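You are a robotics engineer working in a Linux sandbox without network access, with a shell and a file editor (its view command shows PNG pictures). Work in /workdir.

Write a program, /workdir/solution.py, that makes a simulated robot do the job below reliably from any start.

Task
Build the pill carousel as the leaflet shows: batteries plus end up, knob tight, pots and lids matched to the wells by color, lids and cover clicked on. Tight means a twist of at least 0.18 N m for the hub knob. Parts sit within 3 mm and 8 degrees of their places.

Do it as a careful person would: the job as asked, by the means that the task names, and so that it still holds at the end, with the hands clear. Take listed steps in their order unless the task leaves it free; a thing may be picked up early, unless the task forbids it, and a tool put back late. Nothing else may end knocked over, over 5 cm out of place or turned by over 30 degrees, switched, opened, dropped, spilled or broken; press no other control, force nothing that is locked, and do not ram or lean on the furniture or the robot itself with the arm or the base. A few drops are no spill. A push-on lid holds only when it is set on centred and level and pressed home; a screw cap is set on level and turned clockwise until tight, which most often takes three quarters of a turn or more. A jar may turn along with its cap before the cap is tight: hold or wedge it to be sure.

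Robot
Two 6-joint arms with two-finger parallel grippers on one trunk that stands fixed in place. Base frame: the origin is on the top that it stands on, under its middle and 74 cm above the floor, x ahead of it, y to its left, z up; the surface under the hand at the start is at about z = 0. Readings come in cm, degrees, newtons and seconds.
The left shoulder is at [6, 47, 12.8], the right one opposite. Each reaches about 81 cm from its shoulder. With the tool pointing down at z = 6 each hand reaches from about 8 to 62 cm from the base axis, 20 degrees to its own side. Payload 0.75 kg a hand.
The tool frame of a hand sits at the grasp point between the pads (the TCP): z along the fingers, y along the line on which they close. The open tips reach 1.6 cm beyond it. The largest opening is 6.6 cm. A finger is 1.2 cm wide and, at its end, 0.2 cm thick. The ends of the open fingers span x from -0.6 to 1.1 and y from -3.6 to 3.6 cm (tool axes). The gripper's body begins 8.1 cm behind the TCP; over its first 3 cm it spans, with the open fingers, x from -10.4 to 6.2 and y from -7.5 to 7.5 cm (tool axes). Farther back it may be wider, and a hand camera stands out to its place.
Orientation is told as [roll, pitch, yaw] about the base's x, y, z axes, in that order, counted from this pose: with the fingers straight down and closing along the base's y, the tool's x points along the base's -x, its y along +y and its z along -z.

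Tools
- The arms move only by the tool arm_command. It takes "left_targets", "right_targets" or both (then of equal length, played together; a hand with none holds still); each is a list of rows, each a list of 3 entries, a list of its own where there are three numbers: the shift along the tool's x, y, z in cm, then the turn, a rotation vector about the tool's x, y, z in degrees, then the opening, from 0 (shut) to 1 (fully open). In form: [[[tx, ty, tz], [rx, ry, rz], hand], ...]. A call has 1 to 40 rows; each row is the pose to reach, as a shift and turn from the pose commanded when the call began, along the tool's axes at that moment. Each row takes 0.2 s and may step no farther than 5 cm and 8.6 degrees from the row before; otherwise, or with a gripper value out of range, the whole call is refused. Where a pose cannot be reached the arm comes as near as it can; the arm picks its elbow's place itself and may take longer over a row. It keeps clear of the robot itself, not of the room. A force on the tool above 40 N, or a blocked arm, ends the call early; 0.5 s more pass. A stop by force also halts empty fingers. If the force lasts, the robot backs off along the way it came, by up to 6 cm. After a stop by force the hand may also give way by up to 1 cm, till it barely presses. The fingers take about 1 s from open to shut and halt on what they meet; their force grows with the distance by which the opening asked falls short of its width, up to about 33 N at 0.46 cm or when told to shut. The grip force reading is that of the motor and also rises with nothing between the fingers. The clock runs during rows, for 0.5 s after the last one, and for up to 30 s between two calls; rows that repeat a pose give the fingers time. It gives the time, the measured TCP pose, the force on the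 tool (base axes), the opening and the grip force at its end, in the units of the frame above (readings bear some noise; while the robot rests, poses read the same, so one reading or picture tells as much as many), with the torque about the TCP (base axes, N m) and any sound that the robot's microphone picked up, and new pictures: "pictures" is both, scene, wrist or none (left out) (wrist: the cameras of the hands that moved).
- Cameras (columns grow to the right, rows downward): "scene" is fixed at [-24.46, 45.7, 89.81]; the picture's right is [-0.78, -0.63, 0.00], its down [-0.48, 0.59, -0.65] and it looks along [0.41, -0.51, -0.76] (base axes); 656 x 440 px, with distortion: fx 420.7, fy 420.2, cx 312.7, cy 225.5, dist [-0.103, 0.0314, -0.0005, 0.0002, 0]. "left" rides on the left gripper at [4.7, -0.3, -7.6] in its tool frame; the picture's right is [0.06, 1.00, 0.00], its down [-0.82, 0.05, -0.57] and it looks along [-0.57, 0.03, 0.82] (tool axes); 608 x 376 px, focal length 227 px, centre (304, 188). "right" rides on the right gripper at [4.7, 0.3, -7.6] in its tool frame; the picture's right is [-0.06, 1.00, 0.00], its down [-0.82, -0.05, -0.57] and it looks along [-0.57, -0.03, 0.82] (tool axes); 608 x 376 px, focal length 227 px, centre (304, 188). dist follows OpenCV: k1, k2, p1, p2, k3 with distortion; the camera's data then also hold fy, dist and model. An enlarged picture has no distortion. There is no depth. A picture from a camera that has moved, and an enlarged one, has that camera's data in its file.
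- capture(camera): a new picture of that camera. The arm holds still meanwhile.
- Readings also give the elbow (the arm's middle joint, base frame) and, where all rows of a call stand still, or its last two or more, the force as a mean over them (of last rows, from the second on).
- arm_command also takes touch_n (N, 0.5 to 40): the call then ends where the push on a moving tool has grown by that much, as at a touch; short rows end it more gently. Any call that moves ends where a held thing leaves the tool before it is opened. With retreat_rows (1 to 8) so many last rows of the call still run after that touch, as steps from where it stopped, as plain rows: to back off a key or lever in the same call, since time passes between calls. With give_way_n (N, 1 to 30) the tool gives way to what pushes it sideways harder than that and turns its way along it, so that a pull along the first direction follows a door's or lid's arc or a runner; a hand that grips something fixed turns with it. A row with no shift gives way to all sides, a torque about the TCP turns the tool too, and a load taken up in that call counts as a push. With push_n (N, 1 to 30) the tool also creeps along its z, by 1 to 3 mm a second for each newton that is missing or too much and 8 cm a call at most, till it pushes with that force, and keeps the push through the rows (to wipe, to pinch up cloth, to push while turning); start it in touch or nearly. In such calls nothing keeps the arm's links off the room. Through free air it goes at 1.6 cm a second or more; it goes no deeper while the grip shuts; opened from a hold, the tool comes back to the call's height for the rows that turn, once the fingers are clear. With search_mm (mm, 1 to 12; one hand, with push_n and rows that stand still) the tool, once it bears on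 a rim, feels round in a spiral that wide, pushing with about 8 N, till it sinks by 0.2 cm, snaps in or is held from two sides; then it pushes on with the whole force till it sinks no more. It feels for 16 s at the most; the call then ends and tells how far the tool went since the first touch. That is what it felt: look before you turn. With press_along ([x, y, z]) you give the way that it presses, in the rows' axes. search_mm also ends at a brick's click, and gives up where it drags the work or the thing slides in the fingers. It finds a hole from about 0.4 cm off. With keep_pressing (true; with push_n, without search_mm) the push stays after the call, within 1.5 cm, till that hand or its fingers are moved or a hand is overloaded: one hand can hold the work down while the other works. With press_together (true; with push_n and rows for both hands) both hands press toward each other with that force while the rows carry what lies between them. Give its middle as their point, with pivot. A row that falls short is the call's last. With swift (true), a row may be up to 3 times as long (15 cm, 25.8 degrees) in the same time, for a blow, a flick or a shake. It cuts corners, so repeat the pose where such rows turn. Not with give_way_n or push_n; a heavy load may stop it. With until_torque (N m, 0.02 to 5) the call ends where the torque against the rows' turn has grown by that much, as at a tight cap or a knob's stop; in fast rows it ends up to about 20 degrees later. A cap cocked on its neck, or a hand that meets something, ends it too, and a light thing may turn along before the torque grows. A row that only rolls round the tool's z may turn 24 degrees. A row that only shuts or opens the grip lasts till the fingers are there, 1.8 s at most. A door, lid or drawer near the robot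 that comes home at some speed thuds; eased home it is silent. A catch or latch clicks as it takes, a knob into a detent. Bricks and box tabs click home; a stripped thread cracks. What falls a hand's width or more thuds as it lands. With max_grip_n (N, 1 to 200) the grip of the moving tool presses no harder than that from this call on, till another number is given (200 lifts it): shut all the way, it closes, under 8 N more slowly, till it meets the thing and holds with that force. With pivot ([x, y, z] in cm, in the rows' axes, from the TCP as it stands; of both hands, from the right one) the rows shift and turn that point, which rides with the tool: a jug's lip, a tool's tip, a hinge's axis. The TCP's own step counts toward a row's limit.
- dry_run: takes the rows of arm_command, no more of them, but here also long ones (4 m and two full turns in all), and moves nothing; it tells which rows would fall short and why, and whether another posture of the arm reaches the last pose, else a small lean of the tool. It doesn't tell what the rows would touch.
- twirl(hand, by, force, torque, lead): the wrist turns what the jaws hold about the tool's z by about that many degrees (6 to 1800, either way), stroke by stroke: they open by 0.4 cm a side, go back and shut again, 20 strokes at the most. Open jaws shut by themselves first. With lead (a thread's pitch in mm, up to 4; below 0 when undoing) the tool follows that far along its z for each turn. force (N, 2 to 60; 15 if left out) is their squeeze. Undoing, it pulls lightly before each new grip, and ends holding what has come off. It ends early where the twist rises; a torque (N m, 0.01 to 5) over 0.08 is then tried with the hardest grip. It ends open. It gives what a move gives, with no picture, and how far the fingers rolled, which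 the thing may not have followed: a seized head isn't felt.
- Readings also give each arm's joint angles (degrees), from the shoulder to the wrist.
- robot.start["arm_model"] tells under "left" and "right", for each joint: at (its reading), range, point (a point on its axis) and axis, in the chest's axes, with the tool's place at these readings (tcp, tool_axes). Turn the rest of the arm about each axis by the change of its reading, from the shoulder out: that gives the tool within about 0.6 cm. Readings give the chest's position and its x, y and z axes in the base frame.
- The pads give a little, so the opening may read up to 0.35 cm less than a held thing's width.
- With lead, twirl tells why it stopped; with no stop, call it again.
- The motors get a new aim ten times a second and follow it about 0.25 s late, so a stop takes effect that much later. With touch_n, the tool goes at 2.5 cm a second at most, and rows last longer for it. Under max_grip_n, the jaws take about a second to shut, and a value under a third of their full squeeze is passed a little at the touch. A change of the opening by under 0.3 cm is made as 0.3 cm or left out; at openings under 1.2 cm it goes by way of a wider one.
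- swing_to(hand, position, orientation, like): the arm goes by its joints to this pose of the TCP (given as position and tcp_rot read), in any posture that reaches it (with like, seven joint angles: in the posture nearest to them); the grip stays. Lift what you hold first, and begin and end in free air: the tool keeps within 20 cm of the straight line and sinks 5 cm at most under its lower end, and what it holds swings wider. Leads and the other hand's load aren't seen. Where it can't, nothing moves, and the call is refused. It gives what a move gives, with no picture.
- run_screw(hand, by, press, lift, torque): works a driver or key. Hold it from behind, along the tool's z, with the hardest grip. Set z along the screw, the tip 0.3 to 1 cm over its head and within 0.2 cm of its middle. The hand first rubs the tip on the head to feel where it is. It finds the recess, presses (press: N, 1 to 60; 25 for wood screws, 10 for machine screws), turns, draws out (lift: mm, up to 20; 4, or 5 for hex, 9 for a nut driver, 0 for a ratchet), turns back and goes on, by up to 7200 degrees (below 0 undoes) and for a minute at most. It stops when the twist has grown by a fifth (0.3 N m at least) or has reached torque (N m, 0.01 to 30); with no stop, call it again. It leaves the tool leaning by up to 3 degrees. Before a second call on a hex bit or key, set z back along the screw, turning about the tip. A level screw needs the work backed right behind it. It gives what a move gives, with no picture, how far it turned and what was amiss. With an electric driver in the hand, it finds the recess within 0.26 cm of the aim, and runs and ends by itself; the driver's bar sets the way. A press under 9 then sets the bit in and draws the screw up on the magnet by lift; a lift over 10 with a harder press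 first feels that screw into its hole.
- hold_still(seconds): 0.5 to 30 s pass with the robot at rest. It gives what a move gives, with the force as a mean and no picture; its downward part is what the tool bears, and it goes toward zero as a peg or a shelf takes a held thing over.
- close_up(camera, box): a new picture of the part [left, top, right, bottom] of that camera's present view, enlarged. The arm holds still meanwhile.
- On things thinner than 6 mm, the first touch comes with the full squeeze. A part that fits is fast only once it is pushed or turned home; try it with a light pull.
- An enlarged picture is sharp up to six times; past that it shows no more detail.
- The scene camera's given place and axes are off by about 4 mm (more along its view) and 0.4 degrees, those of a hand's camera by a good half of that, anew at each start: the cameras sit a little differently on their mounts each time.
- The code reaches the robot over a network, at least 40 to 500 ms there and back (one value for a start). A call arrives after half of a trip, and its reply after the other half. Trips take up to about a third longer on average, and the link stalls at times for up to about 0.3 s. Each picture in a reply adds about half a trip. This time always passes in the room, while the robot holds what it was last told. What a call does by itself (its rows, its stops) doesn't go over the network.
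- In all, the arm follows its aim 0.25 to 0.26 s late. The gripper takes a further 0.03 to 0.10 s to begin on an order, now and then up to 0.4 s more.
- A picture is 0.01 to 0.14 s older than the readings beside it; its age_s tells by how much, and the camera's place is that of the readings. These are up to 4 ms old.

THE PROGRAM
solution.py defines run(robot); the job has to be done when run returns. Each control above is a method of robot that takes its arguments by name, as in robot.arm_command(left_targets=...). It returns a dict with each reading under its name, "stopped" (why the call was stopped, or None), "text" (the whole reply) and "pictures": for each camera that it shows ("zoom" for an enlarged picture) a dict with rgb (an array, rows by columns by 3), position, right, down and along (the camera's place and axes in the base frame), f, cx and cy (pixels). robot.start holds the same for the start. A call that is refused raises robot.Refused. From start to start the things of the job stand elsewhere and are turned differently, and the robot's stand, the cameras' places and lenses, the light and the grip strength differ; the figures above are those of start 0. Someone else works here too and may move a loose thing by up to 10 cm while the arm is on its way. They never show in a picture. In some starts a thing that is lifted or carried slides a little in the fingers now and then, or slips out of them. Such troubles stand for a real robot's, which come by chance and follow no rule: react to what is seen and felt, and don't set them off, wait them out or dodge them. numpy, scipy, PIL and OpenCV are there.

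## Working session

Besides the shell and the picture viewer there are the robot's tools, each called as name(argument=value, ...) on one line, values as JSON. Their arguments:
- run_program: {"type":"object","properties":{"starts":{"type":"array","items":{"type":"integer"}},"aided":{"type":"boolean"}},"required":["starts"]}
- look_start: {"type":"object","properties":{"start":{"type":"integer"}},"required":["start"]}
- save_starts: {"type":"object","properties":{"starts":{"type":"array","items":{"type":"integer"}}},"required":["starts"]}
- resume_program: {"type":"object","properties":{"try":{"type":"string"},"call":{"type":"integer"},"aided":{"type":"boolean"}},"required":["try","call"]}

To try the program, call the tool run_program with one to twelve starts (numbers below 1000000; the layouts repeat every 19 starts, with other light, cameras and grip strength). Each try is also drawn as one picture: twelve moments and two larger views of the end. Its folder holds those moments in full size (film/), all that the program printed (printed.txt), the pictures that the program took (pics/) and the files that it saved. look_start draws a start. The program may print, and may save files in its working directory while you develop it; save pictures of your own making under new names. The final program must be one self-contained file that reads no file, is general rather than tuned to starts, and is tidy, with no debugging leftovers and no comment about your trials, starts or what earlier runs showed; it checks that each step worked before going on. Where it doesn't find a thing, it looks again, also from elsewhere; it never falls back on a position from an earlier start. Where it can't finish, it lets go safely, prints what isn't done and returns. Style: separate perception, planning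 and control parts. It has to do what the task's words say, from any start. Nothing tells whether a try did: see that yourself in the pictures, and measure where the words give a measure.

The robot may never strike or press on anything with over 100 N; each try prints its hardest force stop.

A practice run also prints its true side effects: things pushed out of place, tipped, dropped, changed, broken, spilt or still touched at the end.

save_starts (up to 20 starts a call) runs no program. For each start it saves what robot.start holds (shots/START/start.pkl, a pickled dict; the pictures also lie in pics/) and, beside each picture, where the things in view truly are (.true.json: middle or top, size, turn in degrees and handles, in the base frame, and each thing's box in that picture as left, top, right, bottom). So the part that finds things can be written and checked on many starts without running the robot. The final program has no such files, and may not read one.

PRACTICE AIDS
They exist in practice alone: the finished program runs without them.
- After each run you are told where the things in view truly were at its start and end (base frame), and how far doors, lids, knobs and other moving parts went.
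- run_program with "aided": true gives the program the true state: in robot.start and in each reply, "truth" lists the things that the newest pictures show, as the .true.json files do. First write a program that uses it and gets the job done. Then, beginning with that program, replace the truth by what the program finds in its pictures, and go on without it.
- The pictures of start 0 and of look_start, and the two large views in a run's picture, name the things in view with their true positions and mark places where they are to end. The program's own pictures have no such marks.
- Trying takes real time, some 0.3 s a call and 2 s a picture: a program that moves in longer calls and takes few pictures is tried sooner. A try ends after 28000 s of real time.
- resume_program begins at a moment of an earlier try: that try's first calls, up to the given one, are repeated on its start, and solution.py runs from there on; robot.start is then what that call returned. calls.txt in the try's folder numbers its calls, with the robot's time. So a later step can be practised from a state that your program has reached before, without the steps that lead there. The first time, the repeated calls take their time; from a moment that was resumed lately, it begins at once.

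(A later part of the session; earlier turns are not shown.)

View /workdir/view/a.png

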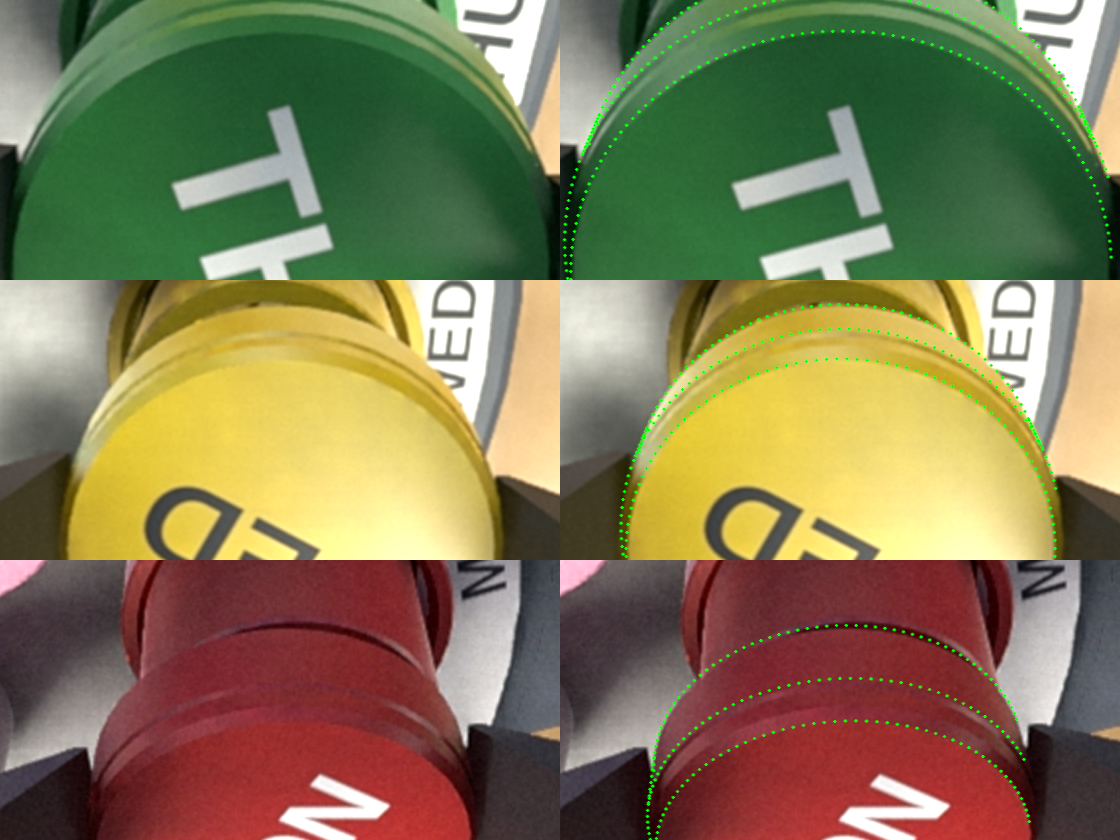

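```bash
cd /workdir && ls && wc -l src/*.py && cat src/a_geometry.py src/b_robot.py
```

```text
bak
exp
pics
runs
shots
solution.py
src
start0
tools
view
  205 src/a_geometry.py
  110 src/b_robot.py
  127 src/c_parts.py
  277 src/d_fit.py
  102 src/e_belief.py
  249 src/f_sight.py
  250 src/g_plan.py
  191 src/h_control.py
  445 src/i_job.py
 1956 total
import itertools
import math
import re
from dataclasses import dataclass

import cv2
import numpy as np
from scipy.optimize import linear_sum_assignment
from scipy.spatial import ConvexHull
from scipy.spatial.transform import Rotation

# ======================================================================================
# Geometry. Lengths are in cm, angles in degrees, poses are 4 x 4 matrices.
# ======================================================================================

UP = np.array([0.0, 0.0, 1.0])
UPRIGHT = np.eye(4)
TOOL_DOWN = np.diag([-1.0, 1.0, -1.0])


def pose(rotation=None, position=None):
    matrix = np.eye(4)
    if rotation is not None:
        matrix[:3, :3] = rotation
    if position is not None:
        matrix[:3, 3] = position
    return matrix


def inverse(frame):
    return pose(frame[:3, :3].T, -frame[:3, :3].T @ frame[:3, 3])


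def carry(frame, points):
    return np.asarray(points, float) @ frame[:3, :3].T + frame[:3, 3]


def turn(vector):
    return Rotation.from_rotvec(vector, degrees=True).as_matrix()


def turn_vector(rotation):
    return Rotation.from_matrix(rotation).as_rotvec(degrees=True)


def turn_between(a, b):
    """The smallest rotation that takes direction a to direction b."""
    axis = np.cross(a, b)
    size = np.linalg.norm(axis)
    if size < 1e-9:
        return np.eye(3) if a @ b > 0 else turn([180, 0, 0])
    return turn(axis / size * math.degrees(math.atan2(size, a @ b)))


def standing(x, y, z=0.0, yaw=0.0):
    return pose(turn([0, 0, yaw]), [x, y, z])


def shifted(frame, shift):
    return pose(frame[:3, :3], frame[:3, 3] + shift)


def spun(frame, angle):
    """A pose turned about the upright through its origin."""
    return pose(turn([0, 0, angle]) @ frame[:3, :3], frame[:3, 3])


def heading(vector):
    return math.degrees(math.atan2(vector[1], vector[0]))


def is_lying(frame):
    return abs(frame[2, 2]) < 0.7


def yaw_of(frame):
    return heading(frame[:3, 2 if is_lying(frame) else 0])


def tilt_of(frame):
    return angle_between(frame[:3, 2], UP)


def angle_between(a, b):
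    return math.degrees(math.atan2(np.linalg.norm(np.cross(a, b)), np.dot(a, b)))


def wrap(angle, period=360.0):
    return (angle + period / 2) % period - period / 2


def unit(vector):
    return vector / np.linalg.norm(vector, axis=-1, keepdims=True)


def distance(a, b):
    """How far apart two poses are, seen from above."""
    return float(np.linalg.norm(a[:2, 3] - b[:2, 3]))


def angle_apart(a, b):
    return float(np.linalg.norm(turn_vector(b[:3, :3] @ a[:3, :3].T)))


def between(a, b, share):
    return pose(turn(share * turn_vector(b[:3, :3] @ a[:3, :3].T)) @ a[:3, :3], a[:3, 3] + share * (b[:3, 3] - a[:3, 3]))


def steps_between(a, b, stride, swing=8.0):
    """Poses in a straight line after a, up to and with b, no more than `stride` cm and `swing` degrees apart."""
    count = max(1, math.ceil(max(np.linalg.norm(b[:3, 3] - a[:3, 3]) / stride, angle_apart(a, b) / swing)))
    return [between(a, b, k / count) for k in range(1, count + 1)]


class Shape:
    """A part as upright tubes and convex blocks, with the edges that show in a picture."""

    def __init__(self):
        self.rings, self.walls, self.lines, self.tubes, self.hulls = [], [], [], [], []

    def ring(self, radius, z, at=(0, 0)):
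        self.rings.append((*at, radius, z))
        return self

    def wall(self, radius, low, high, at=(0, 0)):
        self.walls.append((*at, radius, low, high))
        return self

    def line(self, a, b):
        self.lines.append((np.array(a, float), np.array(b, float)))
        return self

    def solid_tube(self, inner, outer, low, high, at=(0, 0)):
        self.tubes.append((*at, inner, outer, low, high))
        return self

    def solid_hull(self, corners):
        self.hulls.append(np.unique(ConvexHull(corners).equations.round(6), axis=0))
        return self

    def solid_box(self, low, high):
        return self.solid_hull(list(itertools.product(*zip(low, high))))

    def tube(self, inner, outer, low, high, at=(0, 0)):
        self.solid_tube(inner, outer, low, high, at).wall(outer, low, high, at)
        self.ring(outer, low, at).ring(outer, high, at)
        return self.ring(inner, high, at) if inner else self

    def box(self, low, high):
        corners = list(itertools.product(*zip(low, high)))
        for a, b in itertools.combinations(corners, 2):
            if sum(i != j for i, j in zip(a, b)) == 1:
                self.line(a, b)
        return self.solid_box(low, high)

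    def edges(self, eye, step):
        """Points along the edges, about a step apart, and the edges' directions there."""
        points, directions = [], []
        for x, y, radius, z in self.rings:
            a = np.linspace(0, 2 * np.pi, max(12, int(2 * np.pi * radius / step)), endpoint=False)
            points.append(np.c_[x + radius * np.cos(a), y + radius * np.sin(a), np.full(len(a), z)])
            directions.append(np.c_[-np.sin(a), np.cos(a), np.zeros(len(a))])
        lines = list(self.lines)
        for x, y, radius, low, high in self.walls:
            away = math.hypot(eye[0] - x, eye[1] - y)
            for side in (-1, 1) if away > 1.3 * radius else ():
                a = math.atan2(eye[1] - y, eye[0] - x) + side * math.acos(radius / away)
                foot = np.array([x + radius * math.cos(a), y + radius * math.sin(a), 0])
                lines.append((foot + low * UP, foot + high * UP))
        for a, b in lines:
            count = max(1, int(np.linalg.norm(b - a) / step))
            points.append(a + np.outer((np.arange(count) + 0.5) / count, b - a))
            directions.append(np.tile(unit(b - a), (count, 1)))
        return np.vstack(points), np.vstack(directions)

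    def hides(self, points, eye, margin=-0.02):
        """Which points the solids, grown by the margin, hide from the eye."""
        rays = eye - points
        rays[np.abs(rays) < 1e-9] = 1e-9
        hidden = np.zeros(len(points), bool)
        for x, y, inner, outer, low, high in self.tubes:
            ends = (np.array([[low - margin], [high + margin]]) - points[:, 2]) / rays[:, 2]
            first, last = np.clip(ends.min(0), 0, 1), np.clip(ends.max(0), 0, 1)
            start, way = points[:, :2] - (x, y), rays[:, :2]
            nearest = np.clip(-(start * way).sum(1) / (way * way).sum(1), first, last)
            away = [np.linalg.norm(start + way * t[:, None], axis=1) for t in (nearest, first, last)]
            hidden |= (last > first) & (away[0] < outer + margin) & (np.maximum(away[1], away[2]) > inner - margin)
        for planes in self.hulls:
            slope = rays @ planes[:, :3].T + 1e-12
            crossing = (margin - points @ planes[:, :3].T - planes[:, 3]) / slope
            hidden |= np.where(slope > 0, crossing, 1).min(1, initial=1) > np.where(slope < 0, crossing, 0).max(1, initial=0)
        return hidden

    def distances(self, points):
        """How far the points are from the solids; below zero inside them."""
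        nearest = np.full(len(points), np.inf)
        for x, y, inner, outer, low, high in self.tubes:
            away = np.hypot(points[:, 0] - x, points[:, 1] - y)
            across = np.maximum(away - outer, inner - away) if inner else away - outer
            along = np.maximum(points[:, 2] - high, low - points[:, 2])
            outside = np.hypot(np.maximum(across, 0), np.maximum(along, 0))
            nearest = np.minimum(nearest, outside + np.minimum(np.maximum(across, along), 0))
        for planes in self.hulls:
            nearest = np.minimum(nearest, (points @ planes[:, :3].T + planes[:, 3]).max(1))
        return nearest


# ======================================================================================
# The robot's build.
# ======================================================================================

SIDES = {'left': 1, 'right': -1}
UPPER_ARM, FOREARM, HAND = np.array([6.0, 0.0, 30.0]), 30.0, 19.97
JOINT_RANGE = np.array([[-175, 175], [-104, 70], [2, 178], [-175, 175], [-105, 126], [-175, 175]], float)
WIDEST, TIP = 6.6, 1.7
MOUNTS = {'left': pose(turn([-28.07, -26.45, 83.65]), [4.70, -0.28, -7.555]),
          'right': pose(turn([-26.88, -28.53, 90.22]), [4.70, 0.28, -7.555])}


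def shoulder(hand):
    return np.array([6.0, 47.0 * SIDES[hand], 12.8])


def spin(axis, angle):
    c, s = math.cos(math.radians(angle)), math.sin(math.radians(angle))
    i, j = (axis + 1) % 3, (axis + 2) % 3
    matrix = np.eye(3)
    matrix[i, i], matrix[i, j], matrix[j, i], matrix[j, j] = c, -s, s, c
    return matrix


def arm_links(hand, joints):
    """The elbow, the wrist and the tool's pose at these six joint angles."""
    side = SIDES[hand]
    axes = spin(2, -side * joints[0]) @ spin(1, joints[1])
    elbow = shoulder(hand) + axes @ UPPER_ARM
    axes = axes @ spin(1, joints[2] - 90)
    wrist = elbow + FOREARM * axes[:, 0]
    axes = axes @ spin(0, -side * joints[3]) @ spin(1, joints[4]) @ spin(0, -side * joints[5])
    return elbow, wrist, pose(axes @ spin(1, 90), wrist + HAND * axes[:, 0])


def tool_at(hand, joints):
    return arm_links(hand, joints)[2]


def stretch(hand, tool):
    """How far the wrist is from the shoulder."""
    return float(np.linalg.norm(tool[:3, 3] - HAND * tool[:3, 2] - shoulder(hand)))


def joints_for(hand, tool):
    """The joint angles, elbow up, that bring the tool to this pose or as near as the arm's length allows."""
    side, upper = SIDES[hand], np.linalg.norm(UPPER_ARM)
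    wrist = tool[:3, 3] - HAND * tool[:3, 2] - shoulder(hand)
    out, span = math.hypot(wrist[0], wrist[1]), np.linalg.norm(wrist)
    rise = math.atan2(out, wrist[2]) - math.acos(np.clip((upper ** 2 + span ** 2 - FOREARM ** 2) / (2 * upper * span), -1, 1))
    drop = math.degrees(math.atan2(upper * math.cos(rise) - wrist[2], out - upper * math.sin(rise)))
    lift = math.degrees(rise - math.atan2(UPPER_ARM[0], UPPER_ARM[2]))
    m = (spin(2, heading(wrist)) @ spin(1, drop)).T @ tool[:3, :3] @ spin(1, -90)
    roll, pitch, twist = np.degrees([math.atan2(m[1, 0], -m[2, 0]), math.acos(np.clip(m[0, 0], -1, 1)),
                                     math.atan2(m[0, 1], m[0, 2])])
    return np.array([-side * heading(wrist), lift, drop + 90 - lift, -side * roll, pitch, -side * twist])


def gravity_load(hand, joints):
    """Roughly, the share of the arm's weight that twists each joint."""
    elbow, wrist, tool = arm_links(hand, joints)
    out = np.array([math.cos(math.radians(joints[0])), -SIDES[hand] * math.sin(math.radians(joints[0])), 0])
    upper, fore, grip = (elbow - shoulder(hand)) @ out, (wrist - elbow) @ out, (tool[:3, 3] - wrist) @ out
    return np.array([0, 2.1 * upper + 1.2 * fore + 0.4 * grip, 1.2 * fore + 0.4 * grip, 0, 0.4 * grip, 0]) / 30


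def pointing(yaw, lean=0.0):
    """The tool's axes with the fingers leaning away from the camera's side."""
    return spin(2, yaw) @ spin(1, -lean) @ TOOL_DOWN


def fingers_shape(gap):
    """The two fingers and their slides, a little generous, in the tool's axes."""
    wedge = np.array([[0.9, 0, 1.95], [-0.2, 0, 1.95], [0.9, 0.3, 1.95], [-0.2, 0.3, 1.95], [1.9, 0.3, -3], [1.9, 2.6, -3],
                      [-3.7, 0.7, -5.1], [-3.7, 2.6, -5.1], [0, 0.7, -6], [1.9, 2.6, -6]])
    slide = np.array([[x, y, z] for x, z in [(1.8, -2.9), (2.9, -3.6), (3.4, -5), (3, -6.2), (-3.7, -6.2), (-3.7, -5.1)]
                      for y in (0.7, 4.4)])
    shape = Shape()
    for side, corners in itertools.product((-1, 1), (wedge, slide)):
        shape.solid_hull((corners + [0, gap / 2, 0]) * [1, side, 1])
    return shape


def hand_points(gap):
    """Points on the hand's surface in the tool's axes, and how much room each one needs."""
    points = []
    for back in (0, 0.4, 0.8, 1.3, 1.9, 2.6, 3.4, 4.4):
        for x in np.linspace(-0.4 - 0.5 * back, 0.9 + 0.2 * back, 5):
            points += [(x, gap / 2 + y, TIP - back) for y in (0, 0.22 + 0.45 * back)]
    points += [(x, gap / 2 + y, z) for x, z in ((-3.7, -5.1), (-1, -3.6), (1.8, -2.9), (3.2, -4), (3.2, -7), (-3.7, -7))
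               for y in (0.5, 1.8, 3.1, 4.4)]
    points += [(x, -y, z) for x, y, z in points]
    points += itertools.product(np.linspace(-10.4, 6.2, 9), np.linspace(-7.5, 7.5, 9), [-8.1])
    points += [(x, y, z) for x in (-10.4, -2, 7.5) for y in (-7.5, 0, 7.5) for z in (-11, -15, -20)]
    points += itertools.product((4, 6.5), (-2, 0, 2), [-7])
    points = np.array(points)
    return points, np.clip(0.1 + 0.07 * (TIP - points[:, 2]), 0.1, 0.9)


def fixtures_shape():
    """The robot's mast and the feet of its arms."""
    shape = Shape().solid_tube(0, 5.4, 0, 4.5).solid_tube(0, 3.8, 0, 11).solid_tube(0, 5.3, 0, 60, (-4, 0))
    for hand in SIDES:
        shape.solid_tube(0, 10.2, 0, 1.2, shoulder(hand)[:2]).solid_tube(0, 6.8, 0, 16, shoulder(hand)[:2])
    return shape


FIXTURES = fixtures_shape()
```

```bash
cd /workdir && cat src/c_parts.py src/d_fit.py
```

```text
# ======================================================================================
# The parts. Each has its origin in the middle of its underside; the base has it under the pin.
# ======================================================================================

COLOURS = ('red', 'orange', 'yellow', 'green', 'blue', 'purple', 'pink')
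WELLS = {colour: 6.4 * spin(2, -90 - k * 360 / 7)[:2, 0] for k, colour in enumerate(COLOURS)}
CELL_HOLES = ((13.72, -1.9), (13.72, 1.9))
DECK, HOLDER_TOP, PIN_TOP, WELL_FLOOR, WELL_RIM = 2.2, 4.39, 7.0, 0.35, 1.6


def circle(radius, z, at=(0, 0), count=24):
    a = np.linspace(0, 2 * np.pi, count, endpoint=False)
    return np.c_[at[0] + radius * np.cos(a), at[1] + radius * np.sin(a), np.full(count, z)]


def base_shape():
    shape = Shape().solid_tube(0, 10.29, 0, DECK).ring(10.3, 1.79).ring(10.3, DECK).ring(10.3, 0)
    shape.solid_box([8, -5, 0], [16.7, 5, DECK]).solid_box([-4.4, -13.5, 0], [4.4, -8, DECK])
    shape.box([11.73, -4, DECK], [15.72, 4, HOLDER_TOP])
    shape.solid_tube(0, 0.39, DECK, PIN_TOP).wall(0.39, DECK, 6.0).ring(0.39, DECK)
    for hole in CELL_HOLES:
        shape.ring(1.367, HOLDER_TOP, hole)
    for y in (-12.9, -10.92):
        shape.line([-3.6, y, DECK], [0.2, y, DECK])
    for x in (-3.92, 0.5):
        shape.line([x, -12.6, DECK], [x, -11.2, DECK])
    return shape


def wheel_shape():
    shape = Shape().solid_tube(0.95, 9.8, 0, WELL_FLOOR).ring(9.8, WELL_FLOOR).tube(0.95, 1.58, WELL_FLOOR, 3.6)
    for well in WELLS.values():
        shape.tube(2.03, 2.25, WELL_FLOOR, WELL_RIM, well).ring(2.03, WELL_FLOOR, well)
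    return shape


def capped(radius, shoulder_z, top_radius, height):
    """A drum whose flat top is a little narrower than its wall."""
    shape = Shape().solid_tube(0, radius, 0, shoulder_z).solid_tube(0, top_radius, 0, height)
    return shape.wall(radius, 0, shoulder_z).ring(radius, 0).ring(top_radius, height)


def leaflet_shape():
    """The folded card, with the origin in the middle of its front foot and x pointing behind it."""
    face = [(0, -21, 0), (0, 21, 0), (15, 21, 26), (15, -21, 26)]
    shape = Shape().solid_hull(face + [(19, -21, 0), (19, 21, 0)])
    for a, b in zip(face, face[1:] + face[:1]):
        shape.line(a, b)
    return shape


@dataclass(eq=False, repr=False)
class Kind:
    name: str
    shape: Shape
    radius: float
    height: float
    skin: np.ndarray
    period: float = 0.0
    width: float = 0.0
    bite: float = 0.0
    tilt_doubt: float = 0.8
    size_doubt: float = 0.008
    least_merit: float = 0.55
    topples: bool = False

    @property
    def lying(self):
        return pose(turn([0, 90, 0]), [-self.height / 2, 0, self.radius])

    @property
    def attitudes(self):
        return (UPRIGHT, self.lying) if self.topples else (UPRIGHT,)


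BASE = Kind('base', base_shape(), 10.3, PIN_TOP, circle(7, DECK), period=360, tilt_doubt=0.3, size_doubt=0.003,
            least_merit=0.5)
WHEEL = Kind('wheel', wheel_shape(), 9.8, 3.6, circle(3.2, WELL_FLOOR), period=360 / 7, width=3.16, bite=1.8,
             tilt_doubt=0.3, size_doubt=0.002, least_merit=0.5)
COVER = Kind('cover', Shape().box([-2.355, -4.36, 0], [2.355, 4.36, 4.47]), 5.0, 4.47, circle(1.8, 4.47), period=180,
             width=4.71, bite=2.0)
BATTERY = Kind('battery', capped(1.3, 4.7, 1.22, 4.84).ring(1.3, 3.28).ring(0.34, 4.98), 1.3, 5.0,
               np.r_[circle(0.8, 4.84), circle(1.3, 4.0)], width=2.6, bite=2.0, topples=True)
BUSHING = Kind('bushing', Shape().tube(0.54, 0.9, 0, 3.8), 0.9, 3.8, np.r_[circle(0.72, 3.8), circle(0.9, 2.5)],
               width=1.8, bite=1.8, topples=True)
KNOB = Kind('knob', capped(1.71, 1.45, 1.61, 1.7), 1.72, 1.9, circle(1.2, 1.8), width=3.42, bite=1.5)
POT = Kind('pot', Shape().solid_tube(1.58, 1.87, 0, 3.38).solid_tube(0, 1.8, 0, 0.3).wall(1.87, 0.5, 3.38).ring(1.87, 3.38)
           .ring(1.58, 3.38).ring(1.82, 0), 1.9, 3.38, np.r_[circle(1.73, 3.38), circle(1.87, 2.5), circle(1.58, 2.7)],
           width=3.75, bite=1.6)
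LID = Kind('lid', capped(2.21, 0.95, 2.08, 1.2), 2.25, 1.2, np.r_[circle(1.85, 1.2), circle(2.21, 0.5)], width=4.42, bite=0.95)
LEAFLET = Kind('leaflet', leaflet_shape(), 28.0, 26.0, np.array([[15 * s, y, 26 * s] for s in (0.2, 0.5, 0.8) for y in range(-18, 19, 4)]),
               period=360, least_merit=0.4)


@dataclass(eq=False, repr=False)
class Part:
    """`state` is one of lost, loose, held and fitted; `attitude` is the pose on the carrier apart from x, y and yaw."""
    kind: Kind
    colour: str = ''
    state: str = 'lost'
    carrier: 'Part' = None
    attitude: np.ndarray = None

    def __str__(self):
        return f'{self.colour} {self.kind.name}'.strip()

    @property
    def stack(self):
        """This part and all those that carry it."""
        return [self, *self.carrier.stack] if self.carrier else [self]


@dataclass
class Seat:
    """Where a part belongs on its carrier.

    The part passes over everything at the height `clear` above it and has to be in line within `tolerance` at `mouth`.
    The `marks` are the parts by which the camera finds the seat.
    """
    carrier: Part
    offset: np.ndarray
    clear: float
    mouth: float
    tolerance: float
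    marks: tuple


# ======================================================================================
# Perception: fitting a shape's edges to a picture.
# ======================================================================================

TABLE_DEPTH, TABLE_SIDE = 72.0, 72.0
VAGUE, RESTING, FIRM = (6, 6, 6, 2, 2, 2), (1.5, 1.5, 4, 1.5, 1.5, 0.4), (0.6, 0.6, 2, 0.3, 0.3, 0.15)


class View:
    """A picture without distortion, and the camera that took it."""

    def __init__(self, picture, source=None, gap=None):
        self.source, self.gap = source, gap
        self.rgb = np.ascontiguousarray(picture['rgb'])
        self.f, self.centre = picture['f'], np.array([picture['cx'], picture['cy']])
        self.height, self.width = self.rgb.shape[:2]
        axes = np.array([picture['right'], picture['down'], picture['along']], float).T
        self.read_camera = pose(Rotation.from_matrix(axes).as_matrix(), picture['position'])
        self.camera = self.read_camera
        self.lab = cv2.cvtColor(self.rgb.astype(np.float32) / 255, cv2.COLOR_RGB2Lab)
        self.smooth = cv2.GaussianBlur(self.lab, (0, 0), 0.8)
        self.blockers = []
        self._edge_maps = {}

    @property
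    def eye(self):
        return self.camera[:3, 3]

    def project(self, points):
        local = carry(inverse(self.camera), points)
        return self.centre + self.f * local[..., :2] / np.maximum(local[..., 2:], 0.1)

    def rays(self, pixels):
        flat = (np.asarray(pixels, float) - self.centre) / self.f
        return np.concatenate([flat, np.ones_like(flat[..., :1])], -1) @ self.camera[:3, :3].T

    def on_level(self, pixels, z):
        rays = self.rays(pixels)
        return self.eye + rays * (z - self.eye[2]) / np.minimum(rays[..., 2:], -1e-3)

    def inside(self, pixels, border=2):
        return np.all((pixels > border) & (pixels < np.array([self.width, self.height]) - border), -1)

    def pixel_size(self, point):
        return max(carry(inverse(self.camera), point)[2], 1.0) / self.f

    def sample(self, image, pixels):
        grid = (np.asarray(pixels) - 0.5).astype(np.float32).reshape(len(pixels), -1, 2)
        values = cv2.remap(image, grid, None, cv2.INTER_LINEAR, borderMode=cv2.BORDER_REPLICATE)
        return values.reshape(*np.shape(pixels)[:-1], *image.shape[2:])

    def shows(self, points, others=()):
        """Which points lie in the picture and behind none of the (shape, pose) pairs."""
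        seen = self.inside(self.project(points))
        for shape, frame in itertools.chain(self.blockers, others):
            if seen.any():
                back = inverse(frame)
                seen[seen] = ~shape.hides(carry(back, points[seen]), carry(back, self.eye), 0.08)
        return seen

    def edge_maps(self, scale):
        """For each of eight directions, how strong an edge runs that way within `scale` pixels."""
        if scale not in self._edge_maps:
            small = cv2.resize(self.lab, None, fx=1 / scale, fy=1 / scale, interpolation=cv2.INTER_AREA)
            small = cv2.GaussianBlur(small, (0, 0), 0.6)
            gx, gy = (cv2.Sobel(small, cv2.CV_32F, *order) / 8 for order in ((1, 0), (0, 1)))
            xx, yy, xy = (gx * gx).sum(2), (gy * gy).sum(2), (gx * gy).sum(2)
            power = np.sqrt((xx - yy) ** 2 + 4 * xy ** 2)
            normal = 0.5 * np.arctan2(2 * xy, xx - yy)
            strength = power / (power + 9)
            maps = [strength * np.exp(4 * (np.cos(2 * (normal - k * np.pi / 8)) - 1)) for k in range(8)]
            maps = [cv2.GaussianBlur(m.astype(np.float32), (0, 0), 0.7) for m in maps]
            maps = [m - 0.7 * cv2.blur(m, (11, 11)) for m in maps]
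            self._edge_maps[scale] = np.pad(np.array(maps), ((0, 0), (1, 1), (1, 1)))
        return self._edge_maps[scale]

    def edge_strength(self, x, y, depth, directions, scale):
        """The edge maps at points that are given in the camera's axes."""
        maps, zoom = self.edge_maps(scale), np.float32(self.f / scale) / np.maximum(depth, np.float32(0.1))
        columns = np.clip(np.float32(self.centre[0] / scale + 1) + x * zoom, 0, maps.shape[2] - 1).astype(np.int32)
        rows = np.clip(np.float32(self.centre[1] / scale + 1) + y * zoom, 0, maps.shape[1] - 1).astype(np.int32)
        return maps[directions, rows, columns]

    def has_edges(self, points, pixels):
        """Which points are in sight and have a fair share of edges within so many pixels."""
        strong = (self.edge_maps(2).max(0) > 0.2).astype(np.float32)
        size = int(pixels * 1.3) | 1
        near = cv2.blur(strong, (size, size)) * size
        return self.shows(points) & (self.sample(near, self.project(points) / 2 + 1) > 2.5)


class Fit:
    """A pose, the share of the shape's visible edges that the picture bears out, and the pose's information."""

    def __init__(self, frame, support=0.0, count=0, information=None):
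        self.pose, self.support, self.count, self.information = frame, support, count, information


def visible_edges(view, shape, frame, others=(), spacing=4.0):
    """The shape's edge points that the view shows, their pixels and the edges' normals in the picture."""
    eye = carry(inverse(frame), view.eye)
    local, along = shape.edges(eye, max(spacing * view.pixel_size(frame[:3, 3]), 0.05))
    keep = ~shape.hides(local, eye)
    keep[keep] = view.shows(carry(frame, local[keep]), others)
    local, along = local[keep], along[keep]
    pixels = view.project(carry(frame, local))
    tangents = unit(view.project(carry(frame, local + 0.01 * along)) - pixels + 1e-12)
    return local, pixels, np.c_[-tangents[:, 1], tangents[:, 0]]


def edge_candidates(view, pixels, normals, reach):
    """Along each normal: where edges of that direction lie and how much each one counts."""
    steps = np.arange(-reach - 1, reach + 1.01, 0.5)
    line = pixels[:, None] + steps[None, :, None] * normals[:, None]
    aside = np.c_[normals[:, 1], -normals[:, 0]][:, None]
    left, middle, right = (view.sample(view.smooth, line + k * aside) for k in (-1.2, 0, 1.2))
    profile = (left + middle + right) / 3
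    across = np.linalg.norm(profile[:, 2:] - profile[:, :-2], axis=2)
    along = np.linalg.norm(right - left, axis=2)[:, 1:-1] / 2.4
    before, peak, after = across[:, :-2], across[:, 1:-1], across[:, 2:]
    is_edge = (peak > before) & (peak >= after) & (peak > 1.0) & (along[:, 1:-1] < 0.5 * peak + 0.3)
    offsets = steps[2:-2] + 0.25 * (before - after) / np.minimum(before - 2 * peak + after, -1e-6)
    return np.where(is_edge, offsets, 0), is_edge * peak ** 2 / (peak ** 2 + 6)


def refine(view, shape, frame, slack, others=(), reach=5.0, prior=None):
    """Pull the shape's edges onto the picture's.

    `slack` holds the standard deviations (three turns, three shifts, base axes) of the pose about `prior`.
    """
    prior = frame if prior is None else prior
    stiffness = np.diag(1 / np.square(slack))
    support, count, information = 0.0, 0, np.zeros((6, 6))
    grain = max(1.0, 0.025 / view.pixel_size(frame[:3, 3]))
    for width in grain * np.geomspace(reach / 2, 0.6, 6):
        local, pixels, normals = visible_edges(view, shape, frame, others)
        count = len(local)
        if count < 10:
            return Fit(frame)
        offsets, weights = edge_candidates(view, pixels, normals, math.ceil(3 * width))
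        for _ in range(3):
            points = carry(frame, local)
            now = view.project(points)
            misses = offsets - ((now - pixels) * normals).sum(1)[:, None]
            likely = weights * np.exp(-0.5 * (misses / width) ** 2)
            total = likely.sum(1)
            miss = (likely * misses).sum(1) / np.maximum(total, 1e-9)
            trust = weights.max(1) * total / (total + 0.15)
            pull = np.stack([((view.project(points + 1e-3 * axis) - now) * normals).sum(1) for axis in np.eye(3)], 1) / 1e-3
            jacobian = np.c_[np.radians(np.cross(points - frame[:3, 3], pull)), pull]
            information = jacobian.T @ (jacobian * trust[:, None]) / (1 + width) ** 2
            strain = np.r_[turn_vector(frame[:3, :3] @ prior[:3, :3].T), frame[:3, 3] - prior[:3, 3]]
            step = np.linalg.solve(information + stiffness,
                                   jacobian.T @ (trust * miss) / (1 + width) ** 2 - stiffness @ strain)
            frame = pose(turn(step[:3]) @ frame[:3, :3], frame[:3, 3] + step[3:])
        support = float((weights * np.exp(-0.5 * (misses / (0.9 * grain)) ** 2)).max(1).mean())
    return Fit(frame, support, count, information)


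def sweep(view, shape, frame, radius, others=(), keep=3):
    """The best matches of the shape within `radius` cm of its pose, across the line of sight."""
    middle = frame[:3, 3]
    sight = unit(middle - view.eye)
    span = np.linalg.norm(middle - view.eye)
    pixel = view.pixel_size(middle)
    scale = int(np.clip(round(radius / pixel / 25), 1, 4))
    local, pixels, normals = visible_edges(view, shape, frame, others, 2.5 * scale)
    if len(local) < 10:
        return []
    chosen = np.linspace(0, len(local) - 1, min(len(local), 250)).astype(int)
    bins = np.round(np.arctan2(normals[chosen, 1], normals[chosen, 0]) * 8 / np.pi).astype(int) % 8
    side = unit(np.cross(view.camera[:3, 1], sight))
    steps = np.arange(-radius, radius + 1e-6, scale * pixel)
    grid = np.stack(np.meshgrid(steps, steps), -1).reshape(-1, 2)
    swings = turn(np.degrees(grid / span) @ np.array([side, np.cross(sight, side)]))
    seen = (view.camera[:3, :3].T @ swings).astype(np.float32) @ (carry(frame, local[chosen]) - view.eye).T.astype(np.float32)
    scores = view.edge_strength(seen[:, 0], seen[:, 1], seen[:, 2], bins, scale).mean(1).reshape(len(steps), len(steps))
    peaks = np.flatnonzero(scores >= cv2.dilate(scores, np.ones((5, 5))))
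    best = peaks[np.argsort(-scores.flat[peaks])[:keep]]
    return [(scores.flat[k], pose(swings[k] @ frame[:3, :3], view.eye + swings[k] @ (middle - view.eye)), scale)
            for k in best]


def match(view, shape, frames, radius, slack, others=()):
    """The best fit of the shape within `radius` cm of any of these poses."""
    starts = sorted(((*start, frame) for frame in frames for start in sweep(view, shape, frame, radius, others)),
                    key=lambda start: -start[0])
    fits = [polish(view, shape, start, scale, slack, others, frame) for score, start, scale, frame in starts[:3]
            if score > 0.7 * starts[0][0]]
    return max(fits, key=lambda fit: fit.support, default=Fit(frames[0]))


def polish(view, shape, frame, scale, slack, others=(), prior=None):
    prior = frame if prior is None else prior
    rough = refine(view, shape, frame, slack, others, 2.5 * scale + 2, prior)
    return refine(view, shape, rough.pose, slack, others, 3.0, prior)


def verify(view, shape, frame, others=(), strays=()):
    """A fit that keeps close to the pose unless a free one is clearly better, and whether it did keep close.

    If neither is good, the free one is also begun from the stray poses.
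    """
    firm = match(view, shape, [frame], 0.5, FIRM, others)
    free = polish(view, shape, firm.pose, 1, VAGUE, others)
    if len(strays) and max(firm.support, free.support) < 0.55:
        free = max(free, match(view, shape, strays, 1.0, VAGUE, others), key=lambda fit: fit.support)
    note('     verify firm', firm.support, 'free', free.support)  #dev
    return (free, False) if free.support > firm.support + 0.05 else (firm, True)


def share_in_sight(view, shape, frame, others=()):
    """How much shows of those edges that face the camera."""
    eye = carry(inverse(frame), view.eye)
    local, _ = shape.edges(eye, 0.5)
    return float(view.shows(carry(frame, local[~shape.hides(local, eye)]), others).mean())


def comb(view, kind, attitude, is_free, keep):
    """The best matches of a resting part anywhere on the free table."""
    tile, period = max(8.0, 1.5 * kind.radius), 360 if is_lying(attitude) else kind.period or 1
    found = []
    for x, y in itertools.product(np.arange(tile / 2, TABLE_DEPTH, tile), np.arange(tile / 2 - TABLE_SIDE, TABLE_SIDE, tile)):
        middle = np.array([x, y, attitude[2, 3]])
        pixel = view.pixel_size(middle)
        if not 8 < kind.radius / pixel < view.width or not view.inside(view.project(middle), -0.7 * tile / pixel):
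            continue
        scale = int(np.clip(kind.radius / pixel / 15, 2, 5))
        steps = np.arange(-tile / 2, tile / 2, scale * pixel)
        shifts = np.c_[np.stack(np.meshgrid(steps, steps), -1).reshape(-1, 2), np.zeros(len(steps) ** 2)]
        likely = is_free(middle + shifts) & view.has_edges(middle + shifts + UP * kind.height / 2, kind.radius / pixel)
        for yaw in np.arange(0, period, max(3.0, min(12.0, 60 * scale * pixel / kind.radius))) if likely.any() else ():
            frame = standing(x, y, 0, yaw) @ attitude
            if kind is LEAFLET and (abs(wrap(yaw)) > 45 or x < 30):
                continue
            scores = np.zeros((len(steps), len(steps)), np.float32)
            scores.flat[likely] = match_scores(view, kind.shape, frame, shifts[likely], scale)
            peaks = np.flatnonzero((scores >= cv2.dilate(scores, np.ones((7, 7)))) & (scores > 0.12))
            found += [(scores.flat[k], shifted(frame, shifts[k]), scale) for k in peaks[np.argsort(-scores.flat[peaks])[:3]]]
    best = []
    for _, frame, scale in sorted(found, key=lambda match: -match[0]):
        if len(best) < keep and all(distance(frame, other) > 1.5 or abs(wrap(yaw_of(frame) - yaw_of(other))) > 25 for other, _ in best):
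            best.append((frame, scale))
    return best


def match_scores(view, shape, frame, shifts, scale):
    """How well the picture's edges match the shape's, for each shift of its pose."""
    eye = carry(inverse(frame), view.eye)
    local, along = shape.edges(eye, 2.5 * scale * view.pixel_size(frame[:3, 3]))
    chosen = np.flatnonzero(~shape.hides(local, eye))
    chosen = chosen[::1 + len(chosen) // 100]
    if not len(chosen):
        return 0
    points = carry(frame, local[chosen])
    tangents = view.project(points + 0.01 * along[chosen] @ frame[:3, :3].T) - view.project(points)
    bins = np.round(np.arctan2(tangents[:, 0], -tangents[:, 1]) * 8 / np.pi).astype(int) % 8
    seen = (shifts @ view.camera[:3, :3]).astype(np.float32)[:, None] + carry(inverse(view.camera), points).astype(np.float32)
    return view.edge_strength(seen[..., 0], seen[..., 1], seen[..., 2], bins, scale).mean(1)


def tint(view, points, others=()):
    """Hue, saturation and brightness of the more colourful half of these points, or None if too few show."""
    points = points[view.shows(points, others)]
    if len(points) < 4:
        return None
    rgb = view.sample(view.rgb, view.project(points)).astype(np.float32) / 255
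    saturation = np.ptp(rgb, axis=1) / (rgb.max(1) + 0.1)
    middle = np.median(rgb[saturation >= np.median(saturation)], axis=0)
    return cv2.cvtColor(middle[None, None], cv2.COLOR_RGB2HSV)[0, 0]


def skin_tint(view, kind, frame, others=()):
    skin = kind.skin[~kind.shape.hides(kind.skin, carry(inverse(frame), view.eye))]
    return tint(view, carry(frame, skin), others)
```

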